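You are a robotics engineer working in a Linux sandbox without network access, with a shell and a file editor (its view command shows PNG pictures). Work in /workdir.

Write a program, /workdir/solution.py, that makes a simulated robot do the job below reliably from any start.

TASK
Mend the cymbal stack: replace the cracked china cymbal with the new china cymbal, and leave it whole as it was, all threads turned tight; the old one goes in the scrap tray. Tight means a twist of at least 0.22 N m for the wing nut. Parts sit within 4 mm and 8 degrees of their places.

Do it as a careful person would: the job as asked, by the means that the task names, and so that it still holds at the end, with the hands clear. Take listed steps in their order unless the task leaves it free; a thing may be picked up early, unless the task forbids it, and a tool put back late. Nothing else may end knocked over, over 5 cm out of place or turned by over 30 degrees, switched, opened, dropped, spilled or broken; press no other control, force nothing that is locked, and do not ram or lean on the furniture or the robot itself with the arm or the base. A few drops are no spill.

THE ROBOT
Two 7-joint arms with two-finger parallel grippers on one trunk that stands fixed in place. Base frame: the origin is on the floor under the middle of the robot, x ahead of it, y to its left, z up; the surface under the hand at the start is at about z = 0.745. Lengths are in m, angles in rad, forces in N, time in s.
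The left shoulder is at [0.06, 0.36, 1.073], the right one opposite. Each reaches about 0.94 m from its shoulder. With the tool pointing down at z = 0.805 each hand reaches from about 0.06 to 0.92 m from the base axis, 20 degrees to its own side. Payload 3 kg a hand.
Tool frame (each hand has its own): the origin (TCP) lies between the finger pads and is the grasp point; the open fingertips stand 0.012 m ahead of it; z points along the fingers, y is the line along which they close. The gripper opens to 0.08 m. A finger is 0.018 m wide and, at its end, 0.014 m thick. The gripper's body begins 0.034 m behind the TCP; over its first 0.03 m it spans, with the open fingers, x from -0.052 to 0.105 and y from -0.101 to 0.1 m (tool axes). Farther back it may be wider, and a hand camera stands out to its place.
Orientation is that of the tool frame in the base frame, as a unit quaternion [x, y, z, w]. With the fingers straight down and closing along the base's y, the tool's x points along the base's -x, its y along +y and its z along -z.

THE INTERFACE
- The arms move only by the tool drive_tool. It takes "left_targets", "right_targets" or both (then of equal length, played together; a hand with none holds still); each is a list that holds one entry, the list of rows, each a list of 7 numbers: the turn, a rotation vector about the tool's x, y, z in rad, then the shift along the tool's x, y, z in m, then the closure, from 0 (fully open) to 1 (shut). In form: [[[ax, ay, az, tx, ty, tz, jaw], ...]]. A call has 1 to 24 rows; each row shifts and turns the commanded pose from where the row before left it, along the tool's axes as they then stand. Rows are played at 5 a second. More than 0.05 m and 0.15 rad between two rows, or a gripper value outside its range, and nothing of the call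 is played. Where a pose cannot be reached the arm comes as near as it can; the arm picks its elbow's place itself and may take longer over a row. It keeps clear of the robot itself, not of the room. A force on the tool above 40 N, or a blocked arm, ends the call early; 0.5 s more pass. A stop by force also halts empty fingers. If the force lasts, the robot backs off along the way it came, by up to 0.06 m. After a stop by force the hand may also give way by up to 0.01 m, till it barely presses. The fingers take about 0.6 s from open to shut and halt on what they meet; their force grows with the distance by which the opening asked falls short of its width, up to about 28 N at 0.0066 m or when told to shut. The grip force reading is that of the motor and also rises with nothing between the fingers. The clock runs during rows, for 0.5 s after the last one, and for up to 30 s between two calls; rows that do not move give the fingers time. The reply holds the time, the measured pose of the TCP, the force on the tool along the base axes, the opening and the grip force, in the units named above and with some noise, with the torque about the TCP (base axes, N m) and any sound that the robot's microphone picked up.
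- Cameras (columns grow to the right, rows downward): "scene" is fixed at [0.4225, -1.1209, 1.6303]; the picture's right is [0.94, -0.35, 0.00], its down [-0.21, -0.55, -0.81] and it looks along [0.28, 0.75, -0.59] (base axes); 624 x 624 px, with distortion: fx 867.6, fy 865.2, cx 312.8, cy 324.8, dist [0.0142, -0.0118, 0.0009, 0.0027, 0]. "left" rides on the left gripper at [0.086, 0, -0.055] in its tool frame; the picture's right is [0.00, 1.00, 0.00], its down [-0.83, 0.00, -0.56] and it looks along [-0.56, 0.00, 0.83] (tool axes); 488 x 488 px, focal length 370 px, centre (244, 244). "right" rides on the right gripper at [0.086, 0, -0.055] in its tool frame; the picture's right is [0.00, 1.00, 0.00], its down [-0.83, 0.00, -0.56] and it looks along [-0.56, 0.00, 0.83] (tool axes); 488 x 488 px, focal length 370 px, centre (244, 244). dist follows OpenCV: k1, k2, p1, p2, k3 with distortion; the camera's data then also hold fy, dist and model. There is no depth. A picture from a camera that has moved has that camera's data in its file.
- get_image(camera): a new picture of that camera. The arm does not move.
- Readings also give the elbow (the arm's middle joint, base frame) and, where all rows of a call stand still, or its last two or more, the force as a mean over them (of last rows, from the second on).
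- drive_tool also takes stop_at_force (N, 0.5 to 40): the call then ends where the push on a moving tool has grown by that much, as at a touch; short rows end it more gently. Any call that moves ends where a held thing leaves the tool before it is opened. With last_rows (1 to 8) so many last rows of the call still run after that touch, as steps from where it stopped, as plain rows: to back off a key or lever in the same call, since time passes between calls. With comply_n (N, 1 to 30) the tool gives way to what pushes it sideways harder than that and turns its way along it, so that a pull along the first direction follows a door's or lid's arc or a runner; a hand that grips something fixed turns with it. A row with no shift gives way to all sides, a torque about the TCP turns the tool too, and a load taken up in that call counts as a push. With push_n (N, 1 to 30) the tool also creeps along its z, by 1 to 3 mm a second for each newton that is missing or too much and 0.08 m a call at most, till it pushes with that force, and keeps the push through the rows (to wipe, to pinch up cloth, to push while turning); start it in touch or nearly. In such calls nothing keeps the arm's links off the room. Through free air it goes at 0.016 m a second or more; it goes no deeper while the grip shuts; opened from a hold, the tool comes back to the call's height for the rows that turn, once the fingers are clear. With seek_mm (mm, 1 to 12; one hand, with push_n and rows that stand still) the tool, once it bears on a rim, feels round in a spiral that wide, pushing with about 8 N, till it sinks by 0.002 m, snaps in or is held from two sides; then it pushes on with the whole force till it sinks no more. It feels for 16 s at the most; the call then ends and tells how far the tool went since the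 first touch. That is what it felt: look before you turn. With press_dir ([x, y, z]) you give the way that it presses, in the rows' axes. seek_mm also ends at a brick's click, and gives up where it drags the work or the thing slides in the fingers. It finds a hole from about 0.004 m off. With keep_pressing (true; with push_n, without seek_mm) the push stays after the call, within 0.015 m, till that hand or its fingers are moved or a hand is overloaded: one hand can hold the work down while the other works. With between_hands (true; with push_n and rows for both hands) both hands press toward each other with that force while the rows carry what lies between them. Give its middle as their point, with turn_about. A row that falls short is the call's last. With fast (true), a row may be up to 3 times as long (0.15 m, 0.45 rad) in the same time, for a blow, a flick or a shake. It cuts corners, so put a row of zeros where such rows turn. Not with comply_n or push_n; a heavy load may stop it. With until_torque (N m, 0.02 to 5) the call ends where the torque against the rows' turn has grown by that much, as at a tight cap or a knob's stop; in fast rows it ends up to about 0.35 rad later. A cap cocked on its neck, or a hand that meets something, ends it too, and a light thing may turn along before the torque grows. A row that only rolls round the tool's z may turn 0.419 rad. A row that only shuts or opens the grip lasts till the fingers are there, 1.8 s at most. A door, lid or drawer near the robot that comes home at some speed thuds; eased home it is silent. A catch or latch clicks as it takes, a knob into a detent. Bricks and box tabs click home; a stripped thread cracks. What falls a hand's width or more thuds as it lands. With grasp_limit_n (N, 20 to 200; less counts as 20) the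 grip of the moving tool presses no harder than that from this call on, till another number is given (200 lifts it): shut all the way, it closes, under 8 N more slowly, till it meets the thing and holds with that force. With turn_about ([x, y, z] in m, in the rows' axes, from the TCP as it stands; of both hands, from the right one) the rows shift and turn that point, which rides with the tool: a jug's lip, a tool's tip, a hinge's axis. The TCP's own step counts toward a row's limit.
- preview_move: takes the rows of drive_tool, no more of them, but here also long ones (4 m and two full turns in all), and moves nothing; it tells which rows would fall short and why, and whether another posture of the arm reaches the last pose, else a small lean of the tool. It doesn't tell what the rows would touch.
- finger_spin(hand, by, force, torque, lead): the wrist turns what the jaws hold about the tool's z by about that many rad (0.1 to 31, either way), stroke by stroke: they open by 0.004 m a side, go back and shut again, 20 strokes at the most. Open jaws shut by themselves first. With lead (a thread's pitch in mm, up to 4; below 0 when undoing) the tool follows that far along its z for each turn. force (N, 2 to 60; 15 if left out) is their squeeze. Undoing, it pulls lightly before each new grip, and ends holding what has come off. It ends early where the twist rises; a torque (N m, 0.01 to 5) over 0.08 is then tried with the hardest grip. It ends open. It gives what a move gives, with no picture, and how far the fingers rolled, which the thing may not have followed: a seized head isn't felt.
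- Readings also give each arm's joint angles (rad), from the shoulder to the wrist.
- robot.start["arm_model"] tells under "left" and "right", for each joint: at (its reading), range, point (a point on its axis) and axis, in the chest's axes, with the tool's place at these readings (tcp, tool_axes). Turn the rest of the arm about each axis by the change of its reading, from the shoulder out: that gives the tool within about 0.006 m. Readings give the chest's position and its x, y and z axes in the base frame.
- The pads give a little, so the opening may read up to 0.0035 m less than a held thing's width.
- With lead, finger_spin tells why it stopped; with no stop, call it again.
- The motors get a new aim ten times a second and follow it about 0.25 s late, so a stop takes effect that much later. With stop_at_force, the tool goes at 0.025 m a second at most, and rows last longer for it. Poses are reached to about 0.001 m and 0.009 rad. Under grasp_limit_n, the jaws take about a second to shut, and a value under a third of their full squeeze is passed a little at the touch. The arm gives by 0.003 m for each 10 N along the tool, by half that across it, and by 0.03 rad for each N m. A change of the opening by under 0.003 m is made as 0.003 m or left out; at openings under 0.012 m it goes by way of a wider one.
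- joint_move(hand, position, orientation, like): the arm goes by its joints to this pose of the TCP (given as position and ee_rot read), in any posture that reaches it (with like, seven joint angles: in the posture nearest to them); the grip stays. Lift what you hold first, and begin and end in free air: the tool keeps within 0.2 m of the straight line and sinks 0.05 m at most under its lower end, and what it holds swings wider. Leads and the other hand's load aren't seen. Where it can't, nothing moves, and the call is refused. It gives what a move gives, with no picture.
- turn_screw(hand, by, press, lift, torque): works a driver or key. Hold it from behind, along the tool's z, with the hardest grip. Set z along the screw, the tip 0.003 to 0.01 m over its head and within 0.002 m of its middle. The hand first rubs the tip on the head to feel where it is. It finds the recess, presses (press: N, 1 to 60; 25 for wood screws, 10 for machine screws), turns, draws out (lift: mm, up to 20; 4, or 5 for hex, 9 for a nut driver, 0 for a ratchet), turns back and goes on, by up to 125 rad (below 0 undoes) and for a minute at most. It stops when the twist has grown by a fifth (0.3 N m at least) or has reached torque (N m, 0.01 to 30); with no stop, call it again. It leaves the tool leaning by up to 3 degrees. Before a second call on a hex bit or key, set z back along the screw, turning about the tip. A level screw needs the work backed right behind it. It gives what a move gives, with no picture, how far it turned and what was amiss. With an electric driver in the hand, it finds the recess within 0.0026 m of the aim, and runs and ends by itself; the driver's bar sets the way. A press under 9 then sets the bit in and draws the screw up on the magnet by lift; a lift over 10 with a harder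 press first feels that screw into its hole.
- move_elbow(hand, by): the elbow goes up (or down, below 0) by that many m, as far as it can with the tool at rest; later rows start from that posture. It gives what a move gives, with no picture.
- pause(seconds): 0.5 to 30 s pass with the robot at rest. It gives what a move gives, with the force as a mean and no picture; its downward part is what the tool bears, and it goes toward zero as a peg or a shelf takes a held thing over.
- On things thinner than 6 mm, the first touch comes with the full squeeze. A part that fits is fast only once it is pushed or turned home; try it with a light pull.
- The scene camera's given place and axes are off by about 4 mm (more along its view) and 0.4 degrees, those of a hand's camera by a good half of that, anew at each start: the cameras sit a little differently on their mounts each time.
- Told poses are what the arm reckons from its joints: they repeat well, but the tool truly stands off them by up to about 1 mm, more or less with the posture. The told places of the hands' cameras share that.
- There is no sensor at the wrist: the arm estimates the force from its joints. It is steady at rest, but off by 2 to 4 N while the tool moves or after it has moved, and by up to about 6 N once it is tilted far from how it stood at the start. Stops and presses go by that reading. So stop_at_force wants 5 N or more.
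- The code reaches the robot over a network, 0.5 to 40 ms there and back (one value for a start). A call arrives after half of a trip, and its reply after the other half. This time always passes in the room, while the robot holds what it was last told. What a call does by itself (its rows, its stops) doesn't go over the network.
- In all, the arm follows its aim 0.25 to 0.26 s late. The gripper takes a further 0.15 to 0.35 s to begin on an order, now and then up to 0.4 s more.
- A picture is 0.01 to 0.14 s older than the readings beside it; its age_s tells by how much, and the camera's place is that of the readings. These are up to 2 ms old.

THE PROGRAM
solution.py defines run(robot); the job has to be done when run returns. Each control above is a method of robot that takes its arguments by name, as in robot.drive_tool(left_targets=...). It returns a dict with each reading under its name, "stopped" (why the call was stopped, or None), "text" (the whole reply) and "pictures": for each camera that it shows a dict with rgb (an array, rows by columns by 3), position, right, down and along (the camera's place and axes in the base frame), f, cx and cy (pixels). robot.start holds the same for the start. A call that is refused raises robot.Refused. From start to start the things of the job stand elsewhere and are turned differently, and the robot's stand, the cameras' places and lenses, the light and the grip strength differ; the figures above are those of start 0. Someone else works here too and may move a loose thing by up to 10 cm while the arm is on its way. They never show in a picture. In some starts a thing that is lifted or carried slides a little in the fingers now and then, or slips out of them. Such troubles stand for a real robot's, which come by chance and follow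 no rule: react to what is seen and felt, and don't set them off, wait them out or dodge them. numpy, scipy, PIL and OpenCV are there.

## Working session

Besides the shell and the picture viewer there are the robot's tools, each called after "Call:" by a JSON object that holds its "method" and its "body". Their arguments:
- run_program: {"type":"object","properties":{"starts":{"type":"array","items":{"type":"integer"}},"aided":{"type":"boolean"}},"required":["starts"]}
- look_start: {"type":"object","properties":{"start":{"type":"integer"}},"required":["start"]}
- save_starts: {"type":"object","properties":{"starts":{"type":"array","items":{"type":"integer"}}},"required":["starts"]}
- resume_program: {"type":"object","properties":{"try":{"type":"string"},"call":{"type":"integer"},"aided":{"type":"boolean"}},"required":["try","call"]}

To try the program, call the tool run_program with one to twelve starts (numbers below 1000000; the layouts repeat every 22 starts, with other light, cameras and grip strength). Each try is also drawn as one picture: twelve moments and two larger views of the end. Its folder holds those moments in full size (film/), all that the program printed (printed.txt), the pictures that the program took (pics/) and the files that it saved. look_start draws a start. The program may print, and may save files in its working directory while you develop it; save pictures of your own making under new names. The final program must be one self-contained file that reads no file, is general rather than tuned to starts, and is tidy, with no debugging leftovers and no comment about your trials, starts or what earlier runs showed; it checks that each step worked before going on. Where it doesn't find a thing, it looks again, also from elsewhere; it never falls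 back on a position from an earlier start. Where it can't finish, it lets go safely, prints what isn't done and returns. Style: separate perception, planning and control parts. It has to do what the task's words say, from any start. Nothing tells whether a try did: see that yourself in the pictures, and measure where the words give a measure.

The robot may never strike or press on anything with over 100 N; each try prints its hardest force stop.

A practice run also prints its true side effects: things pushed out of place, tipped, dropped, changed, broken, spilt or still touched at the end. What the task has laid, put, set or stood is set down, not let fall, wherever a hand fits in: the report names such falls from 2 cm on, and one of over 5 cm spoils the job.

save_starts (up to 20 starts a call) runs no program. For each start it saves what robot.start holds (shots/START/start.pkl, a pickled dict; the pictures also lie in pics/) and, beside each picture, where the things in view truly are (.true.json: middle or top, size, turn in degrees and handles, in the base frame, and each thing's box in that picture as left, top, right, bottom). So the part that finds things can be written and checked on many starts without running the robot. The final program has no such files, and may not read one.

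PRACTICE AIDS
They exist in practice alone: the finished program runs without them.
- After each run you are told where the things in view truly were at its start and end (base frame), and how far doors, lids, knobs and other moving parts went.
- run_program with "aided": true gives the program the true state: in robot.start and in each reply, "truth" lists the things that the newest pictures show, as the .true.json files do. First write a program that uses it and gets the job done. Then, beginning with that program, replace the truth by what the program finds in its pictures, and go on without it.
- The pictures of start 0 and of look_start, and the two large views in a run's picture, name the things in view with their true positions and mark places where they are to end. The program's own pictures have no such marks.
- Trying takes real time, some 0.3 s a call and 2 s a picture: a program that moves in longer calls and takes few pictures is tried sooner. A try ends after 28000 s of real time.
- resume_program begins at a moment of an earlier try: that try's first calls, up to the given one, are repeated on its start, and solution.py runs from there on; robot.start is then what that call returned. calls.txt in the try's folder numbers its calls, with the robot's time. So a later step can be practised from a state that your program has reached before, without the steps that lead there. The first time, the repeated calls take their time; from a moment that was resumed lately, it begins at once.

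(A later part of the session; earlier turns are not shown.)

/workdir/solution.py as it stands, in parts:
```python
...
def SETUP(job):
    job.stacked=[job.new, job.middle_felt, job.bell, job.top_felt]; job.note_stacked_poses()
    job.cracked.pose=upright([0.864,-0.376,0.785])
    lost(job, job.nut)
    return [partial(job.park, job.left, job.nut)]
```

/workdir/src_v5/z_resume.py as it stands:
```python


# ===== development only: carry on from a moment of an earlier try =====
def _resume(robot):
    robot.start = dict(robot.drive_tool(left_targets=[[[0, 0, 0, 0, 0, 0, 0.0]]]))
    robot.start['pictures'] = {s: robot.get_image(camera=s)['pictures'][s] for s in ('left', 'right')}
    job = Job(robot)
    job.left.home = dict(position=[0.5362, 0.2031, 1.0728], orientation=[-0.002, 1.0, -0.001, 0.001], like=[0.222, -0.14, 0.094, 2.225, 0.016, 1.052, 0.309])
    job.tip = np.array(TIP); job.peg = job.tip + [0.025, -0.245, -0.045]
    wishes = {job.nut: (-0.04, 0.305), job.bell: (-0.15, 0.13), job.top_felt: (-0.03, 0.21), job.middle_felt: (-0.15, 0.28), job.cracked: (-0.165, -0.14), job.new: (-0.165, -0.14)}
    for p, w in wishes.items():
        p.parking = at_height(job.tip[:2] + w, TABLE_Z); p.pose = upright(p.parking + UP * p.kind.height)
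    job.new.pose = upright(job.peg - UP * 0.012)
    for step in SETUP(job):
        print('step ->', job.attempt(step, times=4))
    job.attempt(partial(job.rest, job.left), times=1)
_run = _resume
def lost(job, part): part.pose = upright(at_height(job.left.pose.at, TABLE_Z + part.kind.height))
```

```bash
cd /workdir; cat src/p5_job.py
```

```text
# ---------------------------------------------------------------------------
# Control: the job
# ---------------------------------------------------------------------------

class Part:
    def __init__(self, name, kind):
        self.name, self.kind = name, kind
        self.pose = None        # where it was last seen
        self.hold = None        # its pose in the tool's frame, while it is held
        self.parking = None     # its place on the table


class Job:
    TIGHT = 0.32                # N m that the nut must bear at rest: the task's 0.22 and the reading's error

    def __init__(self, robot):
        self.left, self.right = Arm(robot, 'left'), Arm(robot, 'right')
        self.nut = Part('wing nut', NUT)
        self.top_felt, self.middle_felt = Part('top felt', FELT), Part('middle felt', FELT)
        self.bell = Part('bell cymbal', BELL)
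        self.cracked, self.new = Part('cracked china', CHINA), Part('new china', CHINA)
        self.stacked = [self.cracked, self.middle_felt, self.bell, self.top_felt, self.nut]
        self.parts = self.stacked + [self.new]
        self.held = {}          # arm: part
        self.tip = self.peg = self.tray = None
        self.snags = []         # where the fingers met something, as cylinders (top, radius)
        self.twists = []        # what the tightened nut was felt to bear

    def steps(self):
        left, right, between_nut_and_china = self.left, self.right, [self.top_felt, self.bell, self.middle_felt]
        return [('finding the stack', self.find_stack),
                ('finding the new china and the tray', self.find_supplies),
                ('undoing the wing nut', self.take_off_nut),
                *[(f'taking off the {part.name}', partial(self.park, left, part))
                  for part in between_nut_and_china + [self.cracked]],
                ('clearing the left hand', partial(self.rest, left)),
                ('putting the cracked china in the scrap tray', self.scrap),
                ('fetching the new china', partial(self.park, right, self.new)),
                ('clearing the right hand', partial(self.rest, right)),
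                *[(f'putting on the {part.name}', partial(self.put_on, part))
                  for part in [self.new] + between_nut_and_china[::-1]],
                ('tightening the wing nut', self.put_on_nut)]

    # -- moving about

    @property
    def posts(self):
        return [post for post in (self.tip, self.peg) if post is not None]

    def travel(self, arm, goal):
        """Go to a pose; a cramped arm with an empty hand is unwound on a detour."""
        self.cross(arm, goal)
        if arm.cramped and arm not in self.held:
            self.cross(arm, resting_pose(arm.side))
            arm.unwind()
            self.cross(arm, goal)

    def cross(self, arm, goal):
        """Go to a pose through free air; a stop is looked into before going on."""
        for _ in range(3):
            part = self.held.get(arm)
            hanging = arm.pose.at[2] + 0.003 - lowest(part.kind, arm.pose.carrying(part.hold)) if part else 0.025
            stop = arm.follow(path(arm.side, arm.pose, goal, part.kind.radius if part else 0, hanging, self.posts))
            if not stop:
                return
            if part:
                self.check_hold(arm)
            if 'held thing' not in stop:
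                break
        raise Setback(f'the {arm.side} hand was stopped on its way')

    def rest(self, arm):
        goal = resting_pose(arm.side)
        self.travel(arm, goal if arm.pose.tilt < 2.9 else Pose(goal.at, arm.pose.axes))

    def look_at(self, arm, place, height):
        height = max(height, clear_height(place, 0, self.posts) + 0.05 - place[2])
        self.travel(arm, viewpoint(arm.side, place, height))
        return arm.look()

    # -- finding things

    def hunt(self, arm, name, detect, near=None):
        """Look down on one part of the table after another till `detect` finds its thing."""
        places = survey_places(arm.side)
        if near is not None:
            places = [at_height(near, TABLE_Z)] + sorted(places, key=partial(gap, near))
        for place in places:
            pose = detect(self.look_at(arm, place, 0.3))
            if pose:
                yield pose
        raise Setback(f'the {name} was not found')

    def find_stack(self):
        self.sight_stack()
        self.note_stacked_poses()
        wishes = {self.nut: (-0.04, 0.305), self.bell: (-0.15, 0.13), self.top_felt: (-0.03, 0.21),
                  self.middle_felt: (-0.15, 0.28), self.cracked: (-0.165, -0.14)}
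        views = [self.look_at(self.left, at_height(self.tip + offset, TABLE_Z), 0.3)
                 for offset in ([-0.12, -0.05, 0], [-0.1, 0.2, 0])]
        places = choose_places(views, self.tip, [(offset, part.kind.radius) for part, offset in wishes.items()])
        for part, place in zip(wishes, places):
            part.parking = place
        self.new.parking = self.cracked.parking

    def sight_stack(self):
        """Measure the place of the rod's tip from close by, with the empty left hand; returns that view."""
        arm, count = self.left, 1 + len(self.stacked)
        heights = TABLE_Z + np.array([0.11, 0.122, 0.134]) if self.tip is None else [self.tip[2]]
        detect = partial(search, kind=stack_kind(count), heights=heights, allowed=anywhere)
        known = [] if self.tip is None else [upright(self.tip)]
        for guess in chain(known, self.hunt(arm, 'stack', detect, self.tip)):
            view = self.look_at(arm, guess.at, 0.05)
            if self.nut in self.stacked:
                pose = recognise(view, stack_kind(count), guess, [(0.005, 0.005 if self.tip is None else 0, 0)], 0.45)
                tip = pose and pose.at
            else:
                tip = recognise_rod(view, guess.at, count)
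            if tip is not None:
                self.tip = tip
                return view

    def note_stacked_poses(self):
        for count, part in enumerate(self.stacked, 2):
            part.pose = upright(self.tip + UP * level_in_stack(count))

    def find_supplies(self):
        self.find_tray()
        heights = TABLE_Z + np.arange(0.03, 0.09, 0.012)
        detect = partial(search, kind=CHINA, heights=heights, allowed=partial(self.might_be, self.new))
        self.new.pose = next(self.hunt(self.right, self.new.name, detect))
        self.peg = self.new.pose.at + UP * 0.012

    def find_tray(self):
        detect = partial(search, kind=TRAY, heights=[TABLE_Z + 0.03], allowed=anywhere)
        near = None if self.tray is None else self.tray.at
        self.tray = next(self.hunt(self.right, 'scrap tray', detect, near))

    def might_be(self, part, places):
        """Which places a part could be at: low down or on something, and not where its twin is."""
        kind = part.kind
        others = [other for other in self.parts if other is not part and other.pose is not None]
        possible = places[..., 2] < TABLE_Z + (0.1 if kind is CHINA else kind.height + 0.025)
        for other in others:
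            possible |= within(other.pose.at, other.kind.radius + kind.radius)(places)
        for other in others:
            if other.kind is kind and (other not in self.stacked or kind is CHINA):
                possible &= ~within(other.pose.at, max(kind.radius, 0.03))(places)
        return possible if part.pose is None else possible & within(part.pose.at, 0.3)(places)

    def locate(self, arm, part):
        """Measure a part's pose from close by, searching for it if it is not where it was."""
        if part in self.stacked:
            return self.locate_on_stack(part)
        pose = recognise(self.look_at(arm, part.pose.at, 0.08), part.kind, part.pose, RESTING[:1], 0.43)
        part.pose = pose or next(self.hunt(arm, part.name, partial(self.spot_stray, arm, part), part.pose.at))
        if part is self.nut and gap(part.pose.at, self.tip) < 0.004:
            self.stacked.append(part)
            raise Setback('the wing nut is on the rod')

    def locate_on_stack(self, part):
        view = self.sight_stack()
        self.note_stacked_poses()
        if part is self.nut:
            pose = search(view, NUT, self.tip[2] + np.array([0.001, 0.008]), within(self.tip, 0.004), 0.33)
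        else:
            pose = recognise(view, part.kind, part.pose, IN_PLACE)
        if pose is None:
            self.stacked.remove(part)
            raise Setback(f'the {part.name} is not on the stack')
        part.pose = pose

    def spot_stray(self, arm, part, overview):
        """Look closely at what may be a part that has gone astray; returns its pose or None, or stands it up."""
        fallen = FALLEN.get(part.kind)
        for kind in filter(None, [fallen, part.kind]):
            guess = search_stray(overview, kind, partial(self.might_be, part), 0.3)
            if guess is None:
                continue
            view = self.look_at(arm, guess.at, 0.08)
            lying = fallen and search_stray(view, fallen, within(guess.at, 0.035), 0.42)
            if lying:
                (self.roll_nut_upright if part is self.nut else self.push_felt_over)(part, lying)
                raise Setback(f'the {part.name} lay on its side')
            pose = kind is part.kind and recognise(view, kind, guess, RESTING, 0.43)
            if pose and (kind.colour or clutter(view, kind, pose.at) < 0.25):
                return pose
        return None

    def push_felt_over(self, felt, lying):
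        """Push the top of a felt that stands on its rim, if there is room toward the felt's parking place."""
        arm, axis = self.left, lying.axes[:, 0]
        arm.set_opening(0.0)
        for way in sorted([axis, -axis], key=lambda way: gap(lying.at + 0.03 * way, felt.parking)):
            start = Pose(lying.at - 0.036 * way + UP * 0.007, leaning(arm.side, lying.at))
            self.travel(arm, start.raised(0.07))
            if arm.feel_to(start) and arm.feel_to(Pose(start.at + 0.04 * way, start.axes)):
                felt.pose = upright(lying.at + 0.03 * way + UP * (FELT.height - FALLEN[FELT].height))
                return
            arm.feel_to(arm.pose.raised(0.07))

    def roll_nut_upright(self, nut, lying):
        """Press lightly on the flange's rim with the shut fingertips, and roll the nut back onto its foot."""
        arm, ahead = self.left, lying.axes[:, 0]
        start = Pose(lying.at + 0.006 * ahead + UP * 0.012, attitude(wrapped(lying.yaw + np.pi / 2, -1.84, np.pi)))
        arm.set_opening(0.0)
        self.travel(arm, start.raised(0.04))
        arm.feel_to(start.raised(-0.006), stride=0.002, limit=5)
        arm.follow([Pose(arm.pose.at - 0.033 * ahead, arm.pose.axes)], stride=0.003, push_n=5)
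        arm.follow([arm.pose.raised(0.03)])
        nut.pose = upright(lying.at - 0.02 * ahead + UP * (NUT.height - FALLEN[NUT].height), lying.yaw + np.pi / 2)

    # -- taking and leaving parts

    def reach_round(self, arm, part, **how):
        """Bring the open fingers round a part, and make sure that it is still there."""
        arm.set_opening(GRIPS[part.kind].opening)
        goal = grip_pose(arm.side, part.kind, part.pose, **how)
        self.travel(arm, Pose(at_height(goal.at, arm.pose.at[2]), goal.axes))
        least_z = TABLE_Z
        if not arm.feel_to(goal):
            if part.kind is not FELT or arm.distance_to(goal) > 0.006:
                self.snags += [(tip, 0.0) for tip in arm.pose.world(fingertips(part.kind))]
                raise Setback(f'the fingers do not get round the {part.name}')
            least_z = arm.pose.at[2] + 0.001        # a felt is tall enough to be gripped over a low edge
        pose = recognise(arm.look(), part.kind, part.pose, REACHED)
        if pose is None:
            raise Setback(f'the {part.name} is not between the fingers')
        part.pose = pose
        goal = grip_pose(arm.side, part.kind, pose, **how)
        goal = goal.raised(max(least_z - goal.at[2], 0))
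        if arm.distance_to(goal) > 0.003:
            arm.feel_to(goal)
        arm.settle(goal)

    def grip(self, arm, part):
        grip = GRIPS[part.kind]
        if part.kind is not FELT:
            arm.set_opening(grip.squeeze)
        else:
            for _ in range(6):          # felt may spring away from the fingers as they meet it
                arm.set_opening(grip.squeeze + 0.0065)
                arm.set_opening(grip.squeeze)
                if not arm.hold_still() and 1.2 < arm.squeeze < 4.5:
                    break
        if not arm.gripping or np.abs(np.subtract(grip.widths, arm.opening)).min() > 0.004:
            raise Setback(f'the grip on the {part.name} is not as wide as it should be')

    def lift(self, arm, part):
        """Lift a gripped part straight up till it is clear of what it was on."""
        start = arm.pose
        part.hold = start.inverse().carrying(part.pose)
        self.held[arm] = part
        clear = clear_height(part.pose.at, part.kind.radius, self.posts)
        lifted = arm.feel_to(start.raised(clear + 0.01 - lowest(part.kind, part.pose)), limit=10)
        if lifted and arm.gripping and part in self.stacked:
            self.stacked.remove(part)
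        self.check_hold(arm)
        if not lifted:
            arm.feel_to(start)
            raise Setback(f'the {part.name} does not come free')

    def swing_for(self, arm, part, destination):
        """How to turn the grip, so that the hand is clear of other parts and the part arrives unturned."""
        if part in self.stacked:
            return 0.0
        wish = 0.0
        if destination is not None:
            wish = part.pose.yaw + bearing(arm.side, destination) - bearing(arm.side, part.pose.at)
        obstacles = [(other.pose.at + UP * top, radius) for other in self.parts if other is not part
                     for radius, _, top in other.kind.solids]
        return clearest_swing(arm.side, part.kind, part.pose, np.clip(wish, -0.6, 0.7), obstacles + self.snags)

    def pick(self, arm, part, destination=None):
        self.locate(arm, part)
        self.reach_round(arm, part, swing=self.swing_for(arm, part, destination))
        self.grip(arm, part)
        self.lift(arm, part)

    def check_hold(self, arm):
        """See how the held part sits in the fingers now; returns the view with that part left out."""
        part, view = self.held[arm], arm.look()
        if not arm.gripping:
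            part.pose = upright(at_height(arm.pose.at, TABLE_Z + part.kind.height))
            del self.held[arm]
            raise Setback(f'the {part.name} has slipped out of the fingers')
        pose = recognise_held(view, part.kind, part.hold, arm.opening)
        if pose is None:
            raise Setback(f'the {part.name} sits badly in the fingers')
        part.pose, part.hold = pose, view.tool.inverse().carrying(pose)
        for radius, bottom, top in part.kind.solids:
            view.mask(pose.world(join([circle(radius, bottom), circle(radius, top)]).points))
        return view

    def release(self, arm):
        part = self.held.pop(arm)
        part.pose = arm.pose.carrying(part.hold)
        arm.set_opening(GRIPS[part.kind].opening)

    def set_down(self, arm, place):
        """Stand the held part on the surface at a place, and see that it stays there."""
        part = self.held[arm]
        top = place + UP * part.kind.height
        self.travel(arm, placing_pose(arm.side, part.kind, part.hold, top + UP * 0.04))
        self.check_hold(arm)
        goal = placing_pose(arm.side, part.kind, part.hold, top - UP * 0.001)
        arm.feel_to(goal.raised(0.008))
        self.check_hold(arm)
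        arm.feel_to(placing_pose(arm.side, part.kind, part.hold, top - UP * 0.001), stride=0.002)
        if arm.pose.carrying(part.hold).at[2] > top[2] + 0.012:
            raise Setback(f'something is in the way under the {part.name}')
        self.release(arm)
        pose = recognise(arm.look(), part.kind, upright(part.pose.at, part.pose.yaw), RESTING[:1])
        arm.follow([arm.pose.raised(0.05)])
        if pose is None:
            raise Setback(f'the {part.name} did not stay where it was set down')
        part.pose = pose

    def park(self, arm, part):
        self.pick(arm, part)
        self.set_down(arm, part.parking)

    def scrap(self):
        arm, part = self.right, self.cracked
        self.find_tray()
        self.pick(arm, part)
        self.set_down(arm, self.tray.at - UP * TRAY.height)
        self.find_tray()
        if np.abs(self.tray.local(part.pose.at)[:2]).max() > TRAY.radius - CHINA.radius:
            raise Setback('the cracked china is not inside the tray')

    # -- building up the stack

    def aim_at_rod(self, part):
        """Bring the held part to where the camera sees the rod past it, and see that the rod has not moved."""
        arm, kind = self.left, part.kind
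        if kind is NUT:
            aside = np.array([0.0, 0.02, 0.005])
        else:
            aside = -outward(arm.side, self.tip) * (kind.radius + 0.025)
        self.travel(arm, placing_pose(arm.side, kind, part.hold, self.tip + UP * (kind.height + 0.013) + aside))
        tip = recognise_rod(self.check_hold(arm), self.tip, 1 + len(self.stacked))
        if tip is None or gap(tip, self.tip) > 0.004:
            raise Setback('the rod is not where it was')

    def thread_on(self, part, level):
        """Lower the held part over the rod till its top is at a level over the tip."""
        arm, kind = self.left, part.kind

        def pose_at(height, miss):
            return placing_pose(arm.side, kind, part.hold, self.tip + miss + UP * height)

        self.aim_at_rod(part)
        self.travel(arm, pose_at(kind.height + 0.013, 0))
        arm.feel_to(pose_at(kind.seat + 0.009, 0))
        for miss in [np.zeros(3), *circle(0.0012, 0, count=6).points]:
            self.check_hold(arm)
            arm.settle(pose_at(kind.seat + 0.003, miss))
            entered = max(level, kind.seat - 0.008)
            arm.feel_to(pose_at(entered, miss), stride=0.002, limit=6)
            self.check_hold(arm)
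            if part.pose.at[2] - self.tip[2] < entered + 0.0025:
                break
            arm.follow([pose_at(kind.seat + 0.004, miss)])
        else:
            raise Setback(f'the {part.name} does not go over the rod')
        arm.feel_to(arm.pose.raised(self.tip[2] + level - part.pose.at[2]))
        self.release(arm)
        self.stacked.append(part)

    def fetch(self, part):
        """Pick up a part for the stack; one that had to be gripped askew is set down and taken afresh."""
        arm = self.left
        self.sight_stack()
        self.pick(arm, part, self.tip)
        if part.pose.tilt > 0.1 or arm.opening > GRIPS[part.kind].widths[0] + 0.004:
            self.set_down(arm, part.parking)
            self.pick(arm, part, self.tip)

    def put_on(self, part):
        if part not in self.stacked:
            self.fetch(part)
            self.thread_on(part, level_in_stack(2 + len(self.stacked)))
        view = self.sight_stack()
        self.note_stacked_poses()
        pose = recognise(view, part.kind, part.pose, [(0.004, 0.005, 0.03)])
        if pose is None or gap(pose.at, self.tip) > 0.003 or abs(pose.at[2] - part.pose.at[2]) > 0.004:
            self.stacked.remove(part)
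            raise Setback(f'the {part.name} does not sit in its place')

    # -- the wing nut

    def regrip_nut(self, yaw, lead):
        """With open fingers, roll back to about a yaw, look at the nut and grip its hub again."""
        arm, nut = self.left, self.nut
        arm.roll(yaw - arm.yaw)
        pose = recognise(arm.look(), NUT, upright(nut.pose.at, nut.pose.yaw), IN_PLACE)
        if pose is None:
            raise Setback('the wing nut is not between the fingers')
        nut.pose = pose
        if gap(pose.at, self.tip) > 0.001:
            self.tip = at_height((pose.at + self.tip) / 2, self.tip[2])
        centred = Pose(at_height(self.tip, pose.at[2]), pose.axes)
        arm.settle(grip_pose(arm.side, NUT, centred, lead, yaw - np.pi / 2))
        self.grip(arm, nut)

    def turn_nut(self, to_yaw, **options):
        arm, nut = self.left, self.nut
        hold = arm.pose.inverse().carrying(nut.pose)
        stop = arm.roll(to_yaw - arm.yaw, PITCH, **options)
        nut.pose = upright(at_height(self.tip, arm.pose.carrying(hold).at[2]), arm.pose.carrying(hold).yaw)
        return stop

    def nut_is_free(self):
        """Pull lightly: a nut that is still on its thread holds the hand back."""
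        arm, start = self.left, self.left.pose
        arm.follow([start.raised(0.003)], stride=0.0015)
        free = arm.pose.at[2] - start.at[2] > 0.002
        arm.follow([start])
        return free

    def take_off_nut(self):
        arm, nut = self.left, self.nut
        if nut not in self.stacked:
            return self.park(arm, nut)
        self.locate(arm, nut)
        self.reach_round(arm, nut, lowest_yaw=NUT_YAWS[0])
        self.grip(arm, nut)
        for _ in range(24):
            self.turn_nut(0.0)
            if nut.pose.at[2] - self.tip[2] > NUT_REST - 0.0015 and self.nut_is_free():
                self.lift(arm, nut)
                return self.set_down(arm, nut.parking)
            arm.set_opening(GRIPS[NUT].opening)
            self.regrip_nut(-np.pi, 0.0)
        raise Setback('the wing nut does not come off')

    def twist_nut(self):
        """Turn the nut in small steps till it resists the resting hand; returns the twist that letting go takes off."""
        arm = self.left
        arm.hold_still()
        unloaded = arm.twist
        for yaw in arm.yaw - 0.04 * np.arange(1, 30):
            self.turn_nut(yaw)
            arm.hold_still()
            if arm.twist - unloaded > self.TIGHT + 0.05:
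                break
        loaded = arm.twist
        arm.set_opening(GRIPS[NUT].opening)
        return loaded - arm.twist

    def put_on_nut(self):
        if self.nut in self.stacked:
            self.locate(self.left, self.nut)
            self.reach_round(self.left, self.nut)
        else:
            self.fetch(self.nut)
            self.thread_on(self.nut, NUT_REST)
        self.tighten_nut()

    def tighten_nut(self):
        """Run the nut down, and turn it on till it has borne the twist in two separate grips."""
        arm, nut, lead = self.left, self.nut, -0.45
        resisted = False
        for _ in range(36):
            self.regrip_nut(wrapped(nut.pose.yaw + lead, NUT_YAWS[1] - np.pi, np.pi), lead)
            down = nut.pose.at[2] - self.tip[2] < level_in_stack(len(STACK)) + 0.002
            if resisted and down:
                twist = self.twist_nut()
                resisted = twist > 0.15
                if twist >= self.TIGHT:
                    self.twists.append(twist)
                if len(self.twists) == 2:
                    arm.follow([arm.pose.raised(0.06)])
                    return
                continue
            yaw = arm.yaw
            stop = self.turn_nut(-np.pi, stride=0.07 if down or resisted else 0.4, until_torque=0.4)
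            arm.set_opening(GRIPS[NUT].opening)
            if resisted and yaw - arm.yaw < 0.5:
                self.take_off_nut()
                raise Setback('the wing nut binds before it is down')
            resisted = bool(stop)
        raise Setback('the wing nut does not get tight')

    # -- when things go wrong

    def free_hand(self, arm):
        """Leave whatever the hand holds in a safe place, and draw the hand up."""
        part = self.held.get(arm)
        if part and part not in self.stacked:
            with suppress(Setback):
                self.travel(arm, placing_pose(arm.side, part.kind, part.hold, part.parking + UP * 0.07))
            above_table = lowest(part.kind, arm.pose.carrying(part.hold)) - TABLE_Z
            arm.feel_to(arm.pose.raised(-above_table - 0.002), stride=0.003)
        if arm in self.held:
            self.release(arm)
        elif arm.opening < 0.055:
            arm.set_opening(0.06)
        if arm.pose.at[2] < TABLE_Z + 0.17:
            arm.feel_to(Pose(at_height(arm.pose.at, TABLE_Z + 0.17), arm.pose.axes), limit=12)

    def attempt(self, step, times=8):
        """Returns None once the step has worked, else its last setback."""
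        last = None
        for _ in range(times):
            try:
                step()
                return None
            except Setback as setback:
                last = setback
                for arm in (self.left, self.right):
                    with suppress(Setback):
                        self.free_hand(arm)
        return last


def run(robot):
    job = Job(robot)
    steps = job.steps()
    for index, (name, step) in enumerate(steps):
        setback = job.attempt(step)
        if setback:
            print(f'Gave up {name}: {setback}. Not done:', ', '.join(name for name, _ in steps[index:]))
            break
    else:
        print(f'The stack is mended, its nut bore {min(job.twists):.2f} N m, and the cracked china is in the tray.')
    for arm in (job.left, job.right):
        job.attempt(partial(job.rest, arm), times=1)
```

```bash
cd /workdir; sed -i 's/clutter(view, kind, pose.at) < 0.25/clutter(view, kind, pose.at) < 0.21/' src/p5_job.py
cat > mkresume.sh <<'EOF'
# usage: sh mkresume.sh "TIP" "setup body"
cd /workdir; sh build.sh >/dev/null; cat src/z_resume.py >> solution.py
printf 'TIP=%s\ndef SETUP(job):\n    %s\n' "$1" "$2" >> solution.py
python3 -c "import solution"
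EOF
sh mkresume.sh "[0.785,0.094,0.867]" "job.stacked=[job.cracked,job.middle_felt,job.bell,job.top_felt]; job.note_stacked_poses(); lost(job, job.nut); return [partial(job.park, job.left, job.nut)]"; tail -4 solution.py; cat showlog.sh; ls runs | tail -20; cat src/z_log.py
```

```text
def lost(job, part): part.pose = upright(at_height(job.left.pose.at, TABLE_Z + part.kind.height))
TIP=[0.785,0.094,0.867]
def SETUP(job):
    job.stacked=[job.cracked,job.middle_felt,job.bell,job.top_felt]; job.note_stacked_poses(); lost(job, job.nut); return [partial(job.park, job.left, job.nut)]
#!/bin/sh
# usage: showlog.sh rundir from to [truthword]
awk -v a=$2 -v b=$3 '$1>=a && $1<=b' $1/log.txt | python3 -c "
import sys,re
w='$4'
for l in sys.stdin:
    l=l.rstrip()
    if ' PIC ' in l:
        head,rest=l.split(' PIC ');cam=rest.split()[0]
        items=re.findall(r'([a-z ]{3,5}\[[^\]]*\] t\S+ y\S+)',rest[len(cam):])
        l=head+' PIC '+cam[0]+' '+' '.join(i.strip() for i in items if w and re.search(w,i))
    l=re.sub(r'^\s*(\d+)\s+[\d.]+\s+\d+',r'\1',l);l=re.sub(r' +',' ',l).replace(\"{'stop_at_force': \",'{sf').replace('recognise','rec').replace('[ ','[').replace(' ]',']').replace(', ',',')
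    print(l[:230])
"
036_start64
036_start65
036_start66
036_start67
036_start68
036_start69
036_start70
037_start108
037_start109
037_start110
037_start111
037_start112
037_start113
037_start114
037_start115
037_start116
037_start117
037_start118
037_start119
038_start119


# ===== development logging (not part of the final program) =====
import time as _time, pickle as _pickle, traceback as _tb
np.set_printoptions(precision=1, suppress=True, linewidth=200)
_L = {'f': None, 'n': 0, 't': 0, 'truth': [], 'T0': _time.time(), 'views': {}, 'job': None, 'notes': []}
def _log(*a):
    if _L['f'] is None: _L['f'] = open('log.txt', 'w')
    print('%4d %6.1f %4d' % (_L['n'], _L['t'], _time.time() - _L['T0']), *a, file=_L['f'], flush=True)
class _Robot:
    def __init__(s, r): s.r = r; s.start = r.start; s.Refused = r.Refused
    def __getattr__(s, name):
        def call(**k):
            rep = getattr(s.r, name)(**k); _L['n'] += 1; _L['t'] = rep.get('time', _L['t'])
            if name == 'get_image':
                _L['truth'] = rep.get('truth', [])
                tr = ['%s%s t%s y%s' % (t['name'].replace('cymbal', '').strip()[:5], [round(v * 1000) for v in t['centre']], t.get('tilt'), t.get('yaw')) for t in _L['truth'] if 'centre' in t and any(w in t['name'] for w in ('felt', 'nut', 'bell', 'china', 'stand'))]
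                _log('PIC', k['camera'], *tr)
            else:
                sd = 'left' if 'left_targets' in k or k.get('hand') == 'left' else 'right'
                ex = [l[:90] for l in rep['text'].split('\n') if not l.startswith(('left_', 'right_', 'chest', 'time', 'left joints', 'right joints', 'stops so')) and l.strip()]
                R = Rotation.from_quat(rep[sd + '_ee_rot']).as_matrix()
                _log('  ', sd[0], len(k.get(sd + '_targets', [[]])[0]), np.array(rep[sd + '_position']) * 1000, 'y%.2f' % yaw_and_lean(R, sd)[0], 'F', rep[sd + '_wrist_force'], 'Mz', rep[sd + '_moment'][2], 'j', rep[sd + '_joint angles'][4:6], 'w', rep[sd + '_opening'], rep[sd + '_grasp_force'], {a: b for a, b in k.items() if 'targets' not in a} or '', ex or '')
                if 'heard' in rep['text']: _L['notes'].append('%d:%s' % (_L['n'], [e for e in ex if 'heard' in e]))
            return rep
        return call
def _wrap_fit(f):
    def g(view, shape, guess, *a, **k):
        m = f(view, shape, guess, *a, **k)
        import sys
        who = sys._getframe(1).f_code.co_name
        if who not in ('search', 'find_mount', '<genexpr>', '<listcomp>', 'recognise', 'f1'):
            _log('      fit', who, m.pose.at * 1000, 'd', (m.pose.at - guess.at) * 1000, 'tilt %.1f yaw %.0f score %.2f seen %.2f' % (np.degrees(m.pose.tilt), np.degrees(m.pose.yaw), m.score, m.seen))
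        return m
    return g
fit = _wrap_fit(fit)
_search = search
def search(view, kind, *a, **k):
    m = _search(view, kind, *a, **k)
    _log('      search', kind and kind.radius, m and (m.at * 1000, round(np.degrees(m.yaw)), round(np.degrees(m.tilt))))
    return m
_look = Arm.look
def _look2(self):
    v = _look(self); _L['views'][_L['n']] = dict(side=self.side, opening=self.opening, mount=tuple(self.mount), truth=_L['truth'])
    _pickle.dump(_L['views'], open('views.pkl', 'wb'))
    return v
Arm.look = _look2
def _wrap(name):
    f = getattr(Job, name)
    def g(self, *a, **k):
        _log('>>', name, *[x.name for x in a if isinstance(x, Part)])
        return f(self, *a, **k)
    setattr(Job, name, g)
for _n in 'find_stack find_supplies sight_stack locate reach_round lift set_down scrap aim_at_rod thread_on put_on take_off_nut put_on_nut free_hand nut_is_free twist_nut push_felt_over roll_nut_upright fetch'.split():
    if hasattr(Job, _n): _wrap(_n)
def _sb(self, *a):
    Exception.__init__(self, *a); _log('!! SETBACK', *a); _L['notes'].append('%d:%s' % (_L['n'], a[0]))
Setback.__init__ = _sb
_run = run
def run(robot):
    try: _run(_Robot(robot))
    except Exception: _log(_tb.format_exc()); print(_tb.format_exc()[-600:])
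    print('calls', _L['n'], 'sim', _L['t'], 'real', int(_time.time() - _L['T0']), " | ".join(_L["notes"]).replace("has slipped out of the fingers", "slipped").replace("the ", "")[:600])
_tw = Job.twist_nut
def _tw2(self):
    y = self.left.yaw; t = _tw(self); _L['notes'].append('twist %.2f after %d deg' % (t, np.degrees(y - self.left.yaw))); return t
Job.twist_nut = _tw2
_sw = Job.swing_for
def _sw2(self, *a):
    s = _sw(self, *a); _log('      swing', round(s, 2)); return s
Job.swing_for = _sw2
_rec = recognise
def recognise(view, kind, guess, bounds, *a):
    global fit
    ms = []; f0 = fit
    def f1(*x, **k): ms.append(f0(*x, **k)); return ms[-1]
    fit = f1
    try: p = _rec(view, kind, guess, bounds, *a)
    finally: fit = f0
    m = ([x for x in ms if x.pose is p] or ms)[0]
    _log('      fit', 'held' if bounds is HELD else 'recognise', m.pose.at * 1000, 'd', (m.pose.at - guess.at) * 1000, 'tilt %.1f yaw %.0f score %.2f seen %.2f' % (np.degrees(m.pose.tilt), np.degrees(m.pose.yaw), m.score, m.seen), 'tier', [x is m for x in ms].index(True), '' if p else 'NONE')
    if p and bounds is HELD and np.linalg.norm(p.at - guess.at) > 0.0028: _L['notes'].append('slide%.0f' % (1000 * np.linalg.norm(p.at - guess.at)))
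    return p
_uw = Arm.unwind
def _uw2(self): _L['notes'].append('%d:unwind' % _L['n']); _uw(self)
Arm.unwind = _uw2
```

Call:
{"method": "resume_program", "body": {"try": "026_start39", "call": 124, "aided": true}}

```text
start 39: the program ran to its end; ended at 294 s after 63 calls; force stops 0; side effects: none; picture: runs/039_start39/film.png
truly, at the start (base frame, m): cymbal felt middle [0.785, 0.095, 0.845], turned -90.0 degrees; new china cymbal middle [0.81, -0.15, 0.796], turned -90.0 degrees; small bell cymbal middle [0.785, 0.095, 0.823], turned -90.0 degrees; wing nut middle [0.785, 0.095, 0.865], turned -90.0 degrees; cracked china cymbal middle [0.785, 0.095, 0.801], turned -90.0 degrees; scrap top [0.865, -0.377, 0.758], turned -90.0 degrees; cymbal kit board middle [0.85, -0.15, 0.783], turned -90.0 degrees; table cymbal stand middle [0.785, 0.095, 0.81], turned -90.0 degrees; scrap tray middle [0.865, -0.377, 0.766], turned -90.0 degrees
truly, at the end (base frame, m): cymbal felt middle [0.785, 0.095, 0.845], turned -90.0 degrees; new china cymbal middle [0.81, -0.15, 0.796], turned -90.0 degrees; small bell cymbal middle [0.785, 0.095, 0.823], turned -90.0 degrees; wing nut middle [0.745, 0.4, 0.756], turned -180.0 degrees; cracked china cymbal middle [0.785, 0.095, 0.801], turned -90.0 degrees; scrap top [0.865, -0.377, 0.758], turned -90.0 degrees; cymbal kit board middle [0.85, -0.15, 0.783], turned -90.0 degrees; scrap tray middle [0.865, -0.377, 0.766], turned -90.0 degrees; table cymbal stand middle [0.785, 0.095, 0.81], turned -90.0 degrees; yellow band t-shirt middle [0.962, 0.358, 0.78], its own corners (two of the hem, then the upper outer ends) [[1.004, 0.384, 0.746], [0.964, 0.347, 0.746], [0.849, 0.385, 0.746],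 [0.932, 0.394, 0.746]], the middle of its top edge [0.93, 0.379, 0.803], 16% lying open
step -> None
calls 63 sim 294.4 real 471 16:wing nut lay on its side | 32:wing nut slipped
```

```bash
cd /workdir; ./showlog.sh runs/039_start39 0 70 wing | cut -c1-190
```

```text
1 l 1 [766.9 220.2 914.] y0.00 F [-0.2,0.0,-0.1] Mz -0.14 j [0.384,1.031] w 0.0799 0.0
2 PIC l wing [722,347,753] t111 y138.0
3 PIC r wing [722,347,753] t111 y138.0
3 >> locate wing nut
4 l 24 [744.8 224.2 917.4] y-2.76 F [1.0,0.9,1.9] Mz -0.11 j [-0.094,0.145] w 0.0799 0.1
5 l 7 [739.9 224.8 917.9] y-3.34 F [2.4,-0.2,0.2] Mz -0.28 j [-0.37,-0.019] w 0.0799 0.1
6 PIC l wing [722,347,753] t111 y138.0
6 fit rec [773.3 217.6 757.1] d [6.4 -2.6 -1.9] tilt 0.0 yaw -3 score 0.16 seen 1.00 tier 0 NONE
7 l 6 [728.5 227.8 1044.4] y-3.34 F [0.7,0.6,1.5] Mz -0.11 j [-0.223,0.23] w 0.0799 0.0
8 PIC l wing [722,347,753] t111 y138.0
8 search 0.026 (array([719.3,339.9,770.6]),47,0)
9 l 9 [715.9 340.8 851.3] y-3.18 F [0.5,0.2,0.4] Mz -0.07 j [-0.353,-0.216] w 0.0799 0.0
10 PIC l wing [722,347,753] t111 y138.0
10 search 0.026 (array([718.7,342. ,768.4]),49,0)
10 >> roll_nut_upright wing nut
11 l 1 [715.9 340.8 851.3] y-3.18 F [0.4,0.0,0.5] Mz -0.06 j [-0.353,-0.216] w 0.0 22.5
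12 l 24 [723.3 346.5 820.4] y-0.71 F [-0.1,0.4,0.0] Mz -0.18 j [0.372,0.749] w 0.0 22.3
13 l 24 [723.7 346.5 779.8] y-0.71 F [-0.9,-0.7,0.8] Mz -0.1 j [0.419,0.698] w 0.0 22.5 {sf5} ['stopped in row 24 (left hand): the force on the tool changed by as much as was asked; the ']
14 l 4 [722.9 347.1 780.] y-0.71 F [-0.6,-0.1,0.9] Mz -0.1 j [0.415,0.684] w 0.0 22.2 {sf5} ['stopped in row 4 (left hand): the force on the tool changed by as much as was asked; the c']
15 l 13 [701.7 322.3 778.5] y-0.71 F [-0.3,-2.2,3.0] Mz -0.09 j [0.415,0.637] w 0.0 22.2 {'push_n': 5}
16 l 2 [701.6 321.9 807.6] y-0.71 F [0.2,-0.6,-0.2] Mz -0.09 j [0.386,0.677] w 0.0 22.3
16 !! SETBACK the wing nut lay on its side
16 >> free_hand
17 l 1 [701.7 321.8 807.7] y-0.71 F [0.2,-0.5,-0.3] Mz -0.09 j [0.386,0.677] w 0.0604 0.0
18 l 23 [701.2 322.1 915.6] y-0.71 F [-0.1,-0.9,-0.1] Mz -0.24 j [0.274,0.852] w 0.0604 0.2 {sf12}
18 >> free_hand
18 >> locate wing nut
19 l 24 [701.9 326.9 838.7] y-3.19 F [1.5,-0.2,1.6] Mz -0.2 j [-0.326,-0.267] w 0.0604 0.2
20 l 1 [701.9 327.1 838.7] y-3.19 F [1.5,-0.4,1.6] Mz -0.15 j [-0.326,-0.265] w 0.0604 0.0
21 PIC l wing [706,326,756] t0 y139.0
21 fit rec [705.9 325.3 758.1] d [0.2 -1.6 -0.7] tilt 0.0 yaw 138 score 0.66 seen 1.00 tier 0
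21 swing 0.0
21 >> reach_round wing nut
22 l 1 [701.9 327.1 838.7] y-3.19 F [1.5,-0.5,1.6] Mz -0.15 j [-0.326,-0.265] w 0.0574 0.2
23 l 24 [707.3 325.2 838.7] y-0.74 F [0.0,-0.1,0.2] Mz -0.01 j [0.396,0.752] w 0.0574 0.0
24 l 17 [705.4 326.3 762.2] y-0.74 F [-0.8,-1.4,0.9] Mz -0.06 j [0.469,0.634] w 0.0574 0.1 {sf8}
25 PIC l wing [706,326,756] t0 y139.0
25 fit rec [705.6 325.5 758.7] d [-0.3 0.2 0.6] tilt 0.0 yaw 138 score 0.68 seen 1.00 tier 0
26 l 2 [705.4 326.3 762.4] y-0.74 F [-0.8,-1.3,0.9] Mz -0.06 j [0.469,0.634] w 0.0574 0.0
27 l 2 [706. 325.6 762.2] y-0.74 F [-0.9,-0.9,1.2] Mz -0.09 j [0.468,0.634] w 0.0574 0.1
28 l 1 [706.7 325.6 762.2] y-0.74 F [-0.4,-0.7,1.8] Mz -0.16 j [0.468,0.635] w 0.0139 28.4
28 >> lift wing nut
29 l 10 [706.3 325.2 802.8] y-0.74 F [0.3,0.6,-0.2] Mz -0.18 j [0.428,0.688] w 0.0139 29.4 {sf10}
30 PIC l wing [706,326,797] t0 y138.0
30 fit held [705.5 325.1 799.5] d [0.3 0.2 0.2] tilt 0.9 yaw 138 score 0.65 seen 0.81 tier 0
30 >> set_down
31 l 9 [728.9 367. 805.6] y-0.32 F [0.0,0.1,0.7] Mz -0.02 j [0.517,0.77] w 0.0 23.1 ['stopped in row 5 (left hand): the held thing left the tool; the commanded pose is now the ']
32 PIC l wing [717,346,756] t0 y154.0
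32 !! SETBACK the wing nut has slipped out of the fingers
32 >> free_hand
33 l 1 [728.7 367. 805.4] y-0.33 F [0.4,-0.3,1.0] Mz -0.03 j [0.517,0.77] w 0.0601 0.0
34 l 23 [728.9 366.3 915.8] y-0.33 F [-0.3,-0.5,0.6] Mz -0.11 j [0.398,0.932] w 0.0601 0.0 {sf12}
34 >> free_hand
34 >> locate wing nut
35 l 24 [725.3 367. 841.2] y-3.02 F [0.0,-0.6,1.1] Mz -0.01 j [-0.169,-0.168] w 0.0601 0.0
36 l 3 [725. 367.6 838.5] y-3.12 F [-0.4,-0.1,0.7] Mz -0.12 j [-0.218,-0.222] w 0.0601 0.1
37 PIC l wing [717,346,756] t0 y154.0
37 fit rec [724.2 360.6 758.8] d [-4.1 -5.8 -0.2] tilt 0.0 yaw 37 score 0.22 seen 1.00 tier 0 NONE
38 l 8 [690.1 366.5 1045.] y-3.13 F [0.8,0.2,-0.5] Mz -0.3 j [-0.059,0.18] w 0.0601 0.1
39 PIC l wing [717,346,756] t0 y154.0
39 search 0.026 (array([741.2,137.3,768.7]),-73,0)
40 l 10 [717.6 145.1 917.8] y-3.46 F [0.9,0.1,-0.3] Mz -0.21 j [-0.38,-0.017] w 0.0601 0.0
41 PIC l wing [717,346,756] t0 y154.0
41 search 0.026 None
41 search 0.023 (array([717.6,343.9,757.]),152,0)
42 l 9 [714.4 343.9 836.5] y-3.16 F [0.3,-0.7,1.6] Mz -0.23 j [-0.414,-0.248] w 0.0601 0.0
43 PIC l wing [717,346,756] t0 y154.0
43 search 0.026 None
43 fit rec [716.7 344.9 756.9] d [-0.8 1. -0.2] tilt 0.0 yaw 154 score 0.62 seen 1.00 tier 0
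43 swing 0.0
43 >> reach_round wing nut
44 l 1 [714.5 343.9 836.6] y-3.16 F [0.2,-0.8,1.6] Mz -0.22 j [-0.414,-0.246] w 0.0568 0.2
45 l 24 [717.4 345.2 837.1] y-0.45 F [0.5,-0.4,0.5] Mz -0.16 j [0.368,0.752] w 0.0568 0.1
46 l 1 [717.3 345.3 837.1] y-0.46 F [0.8,0.0,0.3] Mz -0.14 j [0.367,0.75] w 0.0568 0.1
47 l 17 [717.4 345. 760.5] y-0.45 F [-0.1,-0.7,0.3] Mz -0.04 j [0.414,0.651] w 0.0568 0.0 {sf8}
48 PIC l wing [717,346,756] t0 y154.0
48 fit rec [717.1 344.5 758.5] d [0.4 -0.3 1.6] tilt 0.0 yaw 155 score 0.67 seen 1.00 tier 0
49 l 2 [717.3 345.1 761.7] y-0.45 F [-0.2,-0.7,-0.3] Mz -0.06 j [0.414,0.651] w 0.0568 0.0
50 l 2 [717.3 345.1 761.6] y-0.45 F [-0.3,-0.7,-0.3] Mz -0.06 j [0.414,0.651] w 0.0568 0.1
51 l 2 [717.8 344.3 761.6] y-0.45 F [-0.4,-0.4,-0.1] Mz -0.06 j [0.412,0.653] w 0.0568 0.0
52 l 1 [717.8 344.1 762.2] y-0.45 F [-0.2,-1.0,0.5] Mz -0.05 j [0.412,0.654] w 0.0139 28.7
52 >> lift wing nut
53 l 10 [717.7 344.7 802.6] y-0.45 F [0.1,-0.7,-1.6] Mz -0.24 j [0.379,0.707] w 0.0139 29.1 {sf10}
54 PIC l wing [717,346,796] t0 y154.0
54 fit held [716.7 344.7 798.8] d [-0.3 -0.3 0.1] tilt 0.0 yaw 154 score 0.66 seen 0.81 tier 0
54 >> set_down
55 l 7 [746. 399.4 802.6] y0.00 F [-0.2,0.2,0.7] Mz -0.1 j [0.483,0.789] w 0.0139 29.1
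56 PIC l wing [745,400,796] t0 y180.0
56 fit held [745. 398.8 798.9] d [-0.1 -0.1 0.] tilt 0.8 yaw 179 score 0.69 seen 0.81 tier 0
57 l 8 [745.8 399.5 769.6] y0.00 F [0.0,0.0,0.2] Mz -0.06 j [0.501,0.759] w 0.0139 28.7 {sf8}
58 PIC l wing [745,400,764] t0 y180.0
58 fit held [744.5 399. 766.3] d [-0. 0. 0.] tilt 0.0 yaw -180 score 0.71 seen 0.81 tier 0
59 l 6 [746.3 399.2 762.3] y0.00 F [1.0,0.4,2.0] Mz 0.02 j [0.503,0.749] w 0.0139 28.7 {sf8}
60 l 1 [746. 399. 760.9] y0.00 F [0.4,0.2,-0.3] Mz 0.01 j [0.499,0.752] w 0.0581 0.1
61 PIC l wing [745,400,756] t0 y-180.0
61 fit rec [744.1 398.4 759.1] d [-0.9 -0.3 0.2] tilt 0.0 yaw 180 score 0.73 seen 1.00 tier 0
62 l 3 [746.7 399. 811.5] y0.00 F [0.7,-0.6,-0.6] Mz -0.27 j [0.459,0.813] w 0.0581 0.2
63 l 9 [600.3 380.4 999.1] y0.00 F [-0.9,0.3,0.4] Mz -0.02 j [0.065,0.901] w 0.0581 0.0
```

View /workdir/runs/039_start39/film.png

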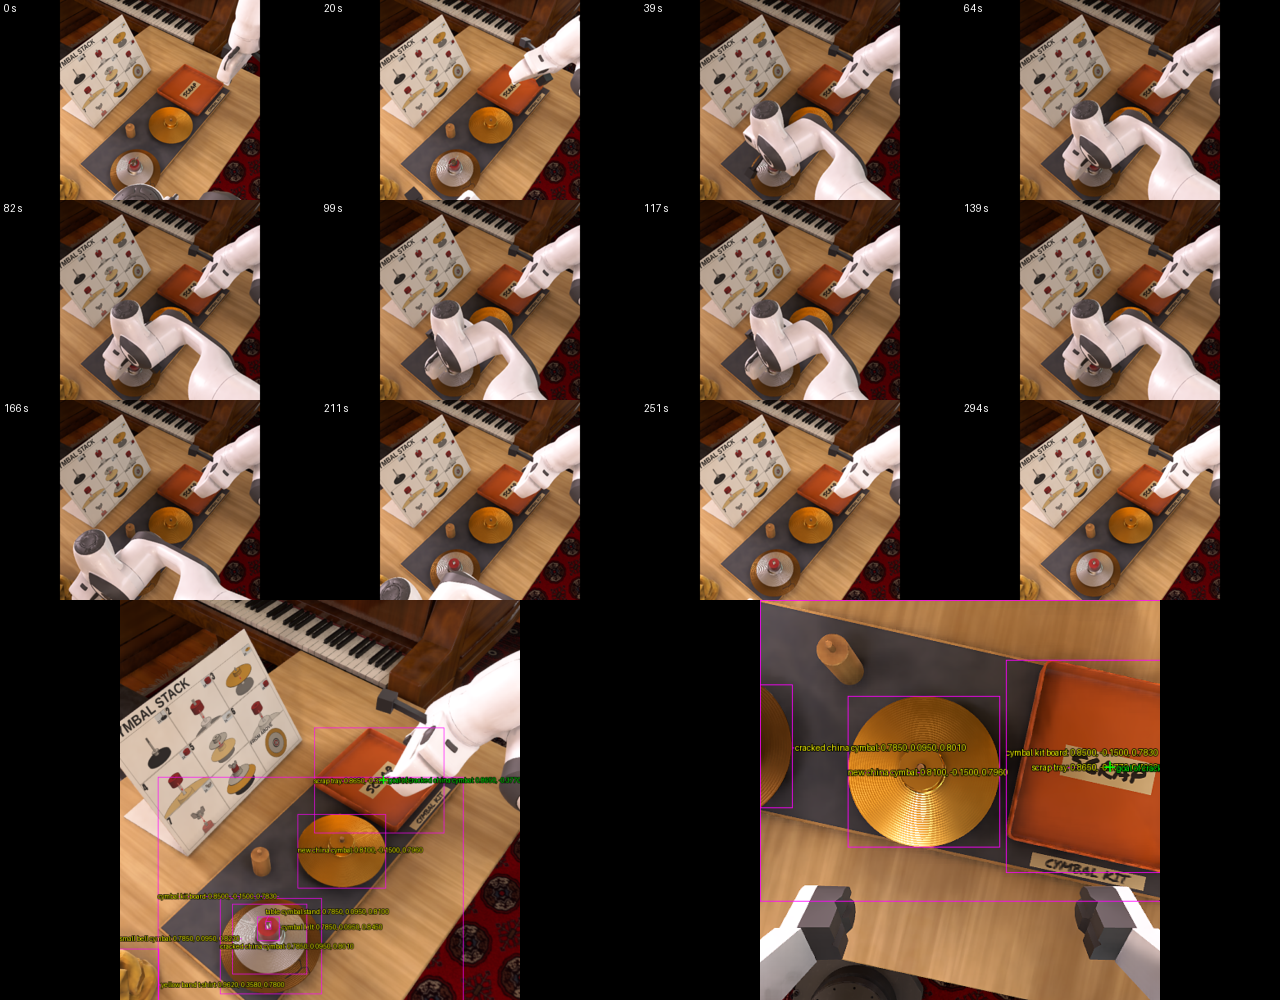

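Call:
{"method": "resume_program", "body": {"try": "026_start44", "call": 118, "aided": true}}

```text
start 44: the program ran to its end; ended at 253 s after 41 calls; force stops 0; side effects: none; picture: runs/040_start44/film.png
truly, at the start (base frame, m): cymbal felt middle [0.785, 0.095, 0.845], turned -90.0 degrees; new china cymbal middle [0.81, -0.15, 0.796], turned -90.0 degrees; small bell cymbal middle [0.785, 0.095, 0.823], turned -90.0 degrees; wing nut middle [0.785, 0.095, 0.865], turned -90.0 degrees; cracked china cymbal middle [0.785, 0.095, 0.801], turned -90.0 degrees; scrap top [0.865, -0.377, 0.758], turned -90.0 degrees; table cymbal stand middle [0.785, 0.095, 0.81], turned -90.0 degrees; yellow band t-shirt middle [0.962, 0.358, 0.78], its own corners (two of the hem, then the upper outer ends) [[1.004, 0.384, 0.746], [0.964, 0.347, 0.746], [0.849, 0.385, 0.746], [0.932, 0.394, 0.746]], the middle of its top edge [0.93, 0.379, 0.803], 16% lying open
truly, at the end (base frame, m): cymbal felt middle [0.785, 0.094, 0.845], turned -90.0 degrees; new china cymbal middle [0.81, -0.15, 0.796], turned -90.0 degrees; small bell cymbal middle [0.785, 0.094, 0.823], turned -90.0 degrees; wing nut middle [0.743, 0.4, 0.756], turned 0.0 degrees; cracked china cymbal middle [0.785, 0.095, 0.801], turned -90.0 degrees; scrap top [0.865, -0.377, 0.758], turned -90.0 degrees; cymbal kit board middle [0.85, -0.15, 0.783], turned -90.0 degrees; scrap tray middle [0.865, -0.377, 0.766], turned -90.0 degrees; table cymbal stand middle [0.785, 0.095, 0.81], turned -90.0 degrees; yellow band t-shirt middle [0.962, 0.358, 0.78], its own corners (two of the hem, then the upper outer ends) [[1.004, 0.384, 0.746], [0.964, 0.347, 0.746], [0.849, 0.385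, 0.746], [0.932, 0.394, 0.746]], the middle of its top edge [0.93, 0.379, 0.803], 16% lying open
step -> None
calls 41 sim 252.9 real 362 17:wing nut lay on its side
```

```bash
cd /workdir; ./showlog.sh runs/040_start44 0 24 wing | cut -c1-170
sh mkresume.sh "[0.784,0.194,0.866]" "job.stacked=[job.new,job.middle_felt,job.bell,job.top_felt]; job.note_stacked_poses(); job.cracked.pose=upright([0.865,-0.28,0.787]); lost(job, job.nut); return [job.put_on_nut]"
```

```text
1 l 1 [755.2 304.6 915.6] y0.00 F [0.4,0.0,-1.9] Mz -0.13 j [0.239,0.96] w 0.0799 0.1
2 PIC l wing [772,285,753] t111 y3.0
3 PIC r wing [772,285,753] t111 y3.0
3 >> locate wing nut
4 l 24 [751.4 304.3 849.4] y-2.76 F [0.9,-1.3,-1.0] Mz -0.04 j [-0.456,0.009] w 0.0799 0.1
5 l 6 [751.1 305. 839.5] y-3.22 F [0.6,1.3,-1.0] Mz -0.13 j [-0.693,-0.14] w 0.0799 0.1
6 PIC l wing [772,285,753] t111 y3.0
6 fit rec [759.3 299.1 756.8] d [4.1 -5.5 -2.2] tilt 0.0 yaw -26 score 0.19 seen 1.00 tier 0 NONE
7 l 8 [713.7 307.3 1044.6] y-3.22 F [0.7,-0.4,-1.4] Mz 0.01 j [-0.321,0.206] w 0.0799 0.1
8 PIC l wing [772,285,753] t111 y3.0
8 search 0.026 (array([773.8,280. ,778.5]),94,0)
9 l 8 [770.1 280.1 858.4] y-3.25 F [1.5,-1.5,-1.3] Mz -0.02 j [-0.665,-0.056] w 0.0799 0.1
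10 PIC l wing [772,285,753] t111 y3.0
10 search 0.026 (array([774.8,279.1,770.4]),94,0)
10 >> roll_nut_upright wing nut
11 l 1 [770.1 280.3 858.4] y-3.25 F [1.3,-1.4,-1.4] Mz -0.02 j [-0.665,-0.056] w 0.0 20.9
12 l 24 [773.8 283.5 828.9] y-0.51 F [0.5,-0.8,-0.3] Mz 0.11 j [0.244,0.684] w 0.0 21.2
13 l 7 [774.1 284.8 823.2] y0.06 F [0.5,-0.7,-1.3] Mz 0.05 j [0.349,0.862] w 0.0 21.2
14 l 24 [774.5 284.4 780.7] y0.06 F [-1.4,-1.0,-0.8] Mz 0.08 j [0.356,0.817] w 0.0 21.3 {sf5} ['stopped in row 23 (left hand): the force on the tool changed by as much as
15 l 4 [774.3 284.4 780.7] y0.06 F [-0.6,-1.6,-0.6] Mz -0.06 j [0.356,0.817] w 0.0 21.2 {sf5} ['stopped in row 4 (left hand): the force on the tool changed by as much as 
16 l 13 [776.6 251.2 778.8] y0.06 F [0.8,-0.7,2.2] Mz 0.01 j [0.349,0.829] w 0.0 21.1 {'push_n': 5}
17 l 2 [776.2 252.4 806.3] y0.06 F [1.1,-1.0,-1.2] Mz -0.02 j [0.335,0.862] w 0.0 21.1
17 !! SETBACK the wing nut lay on its side
17 >> free_hand
18 l 1 [776.2 252.4 806.3] y0.06 F [1.0,-0.9,-1.3] Mz -0.03 j [0.335,0.862] w 0.0602 0.1
19 l 23 [775.7 251.7 914.6] y0.06 F [0.4,-0.8,-1.3] Mz -0.14 j [0.276,1.021] w 0.0602 0.1 {sf12}
19 >> free_hand
19 >> locate wing nut
20 l 24 [772.3 258.2 853.1] y-2.71 F [0.3,-0.6,-1.1] Mz -0.11 j [-0.384,0.087] w 0.0602 0.0
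21 l 7 [771.2 260. 840.6] y-3.28 F [0.4,0.1,-2.0] Mz -0.14 j [-0.682,-0.084] w 0.0602 0.0
22 PIC l wing [774,259,756] t0 y7.0
22 fit rec [776. 259.1 758.9] d [0. -0.1 -2.] tilt 0.0 yaw -173 score 0.60 seen 1.00 tier 0
22 swing 0.0
22 >> reach_round wing nut
23 l 1 [771.2 259.9 840.6] y-3.28 F [0.3,0.1,-2.1] Mz -0.14 j [-0.682,-0.084] w 0.0571 0.0
24 l 24 [775.1 258.2 840.7] y-0.46 F [0.6,0.1,-1.5] Mz -0.05 j [0.295,0.719] w 0.0571 0.1
```

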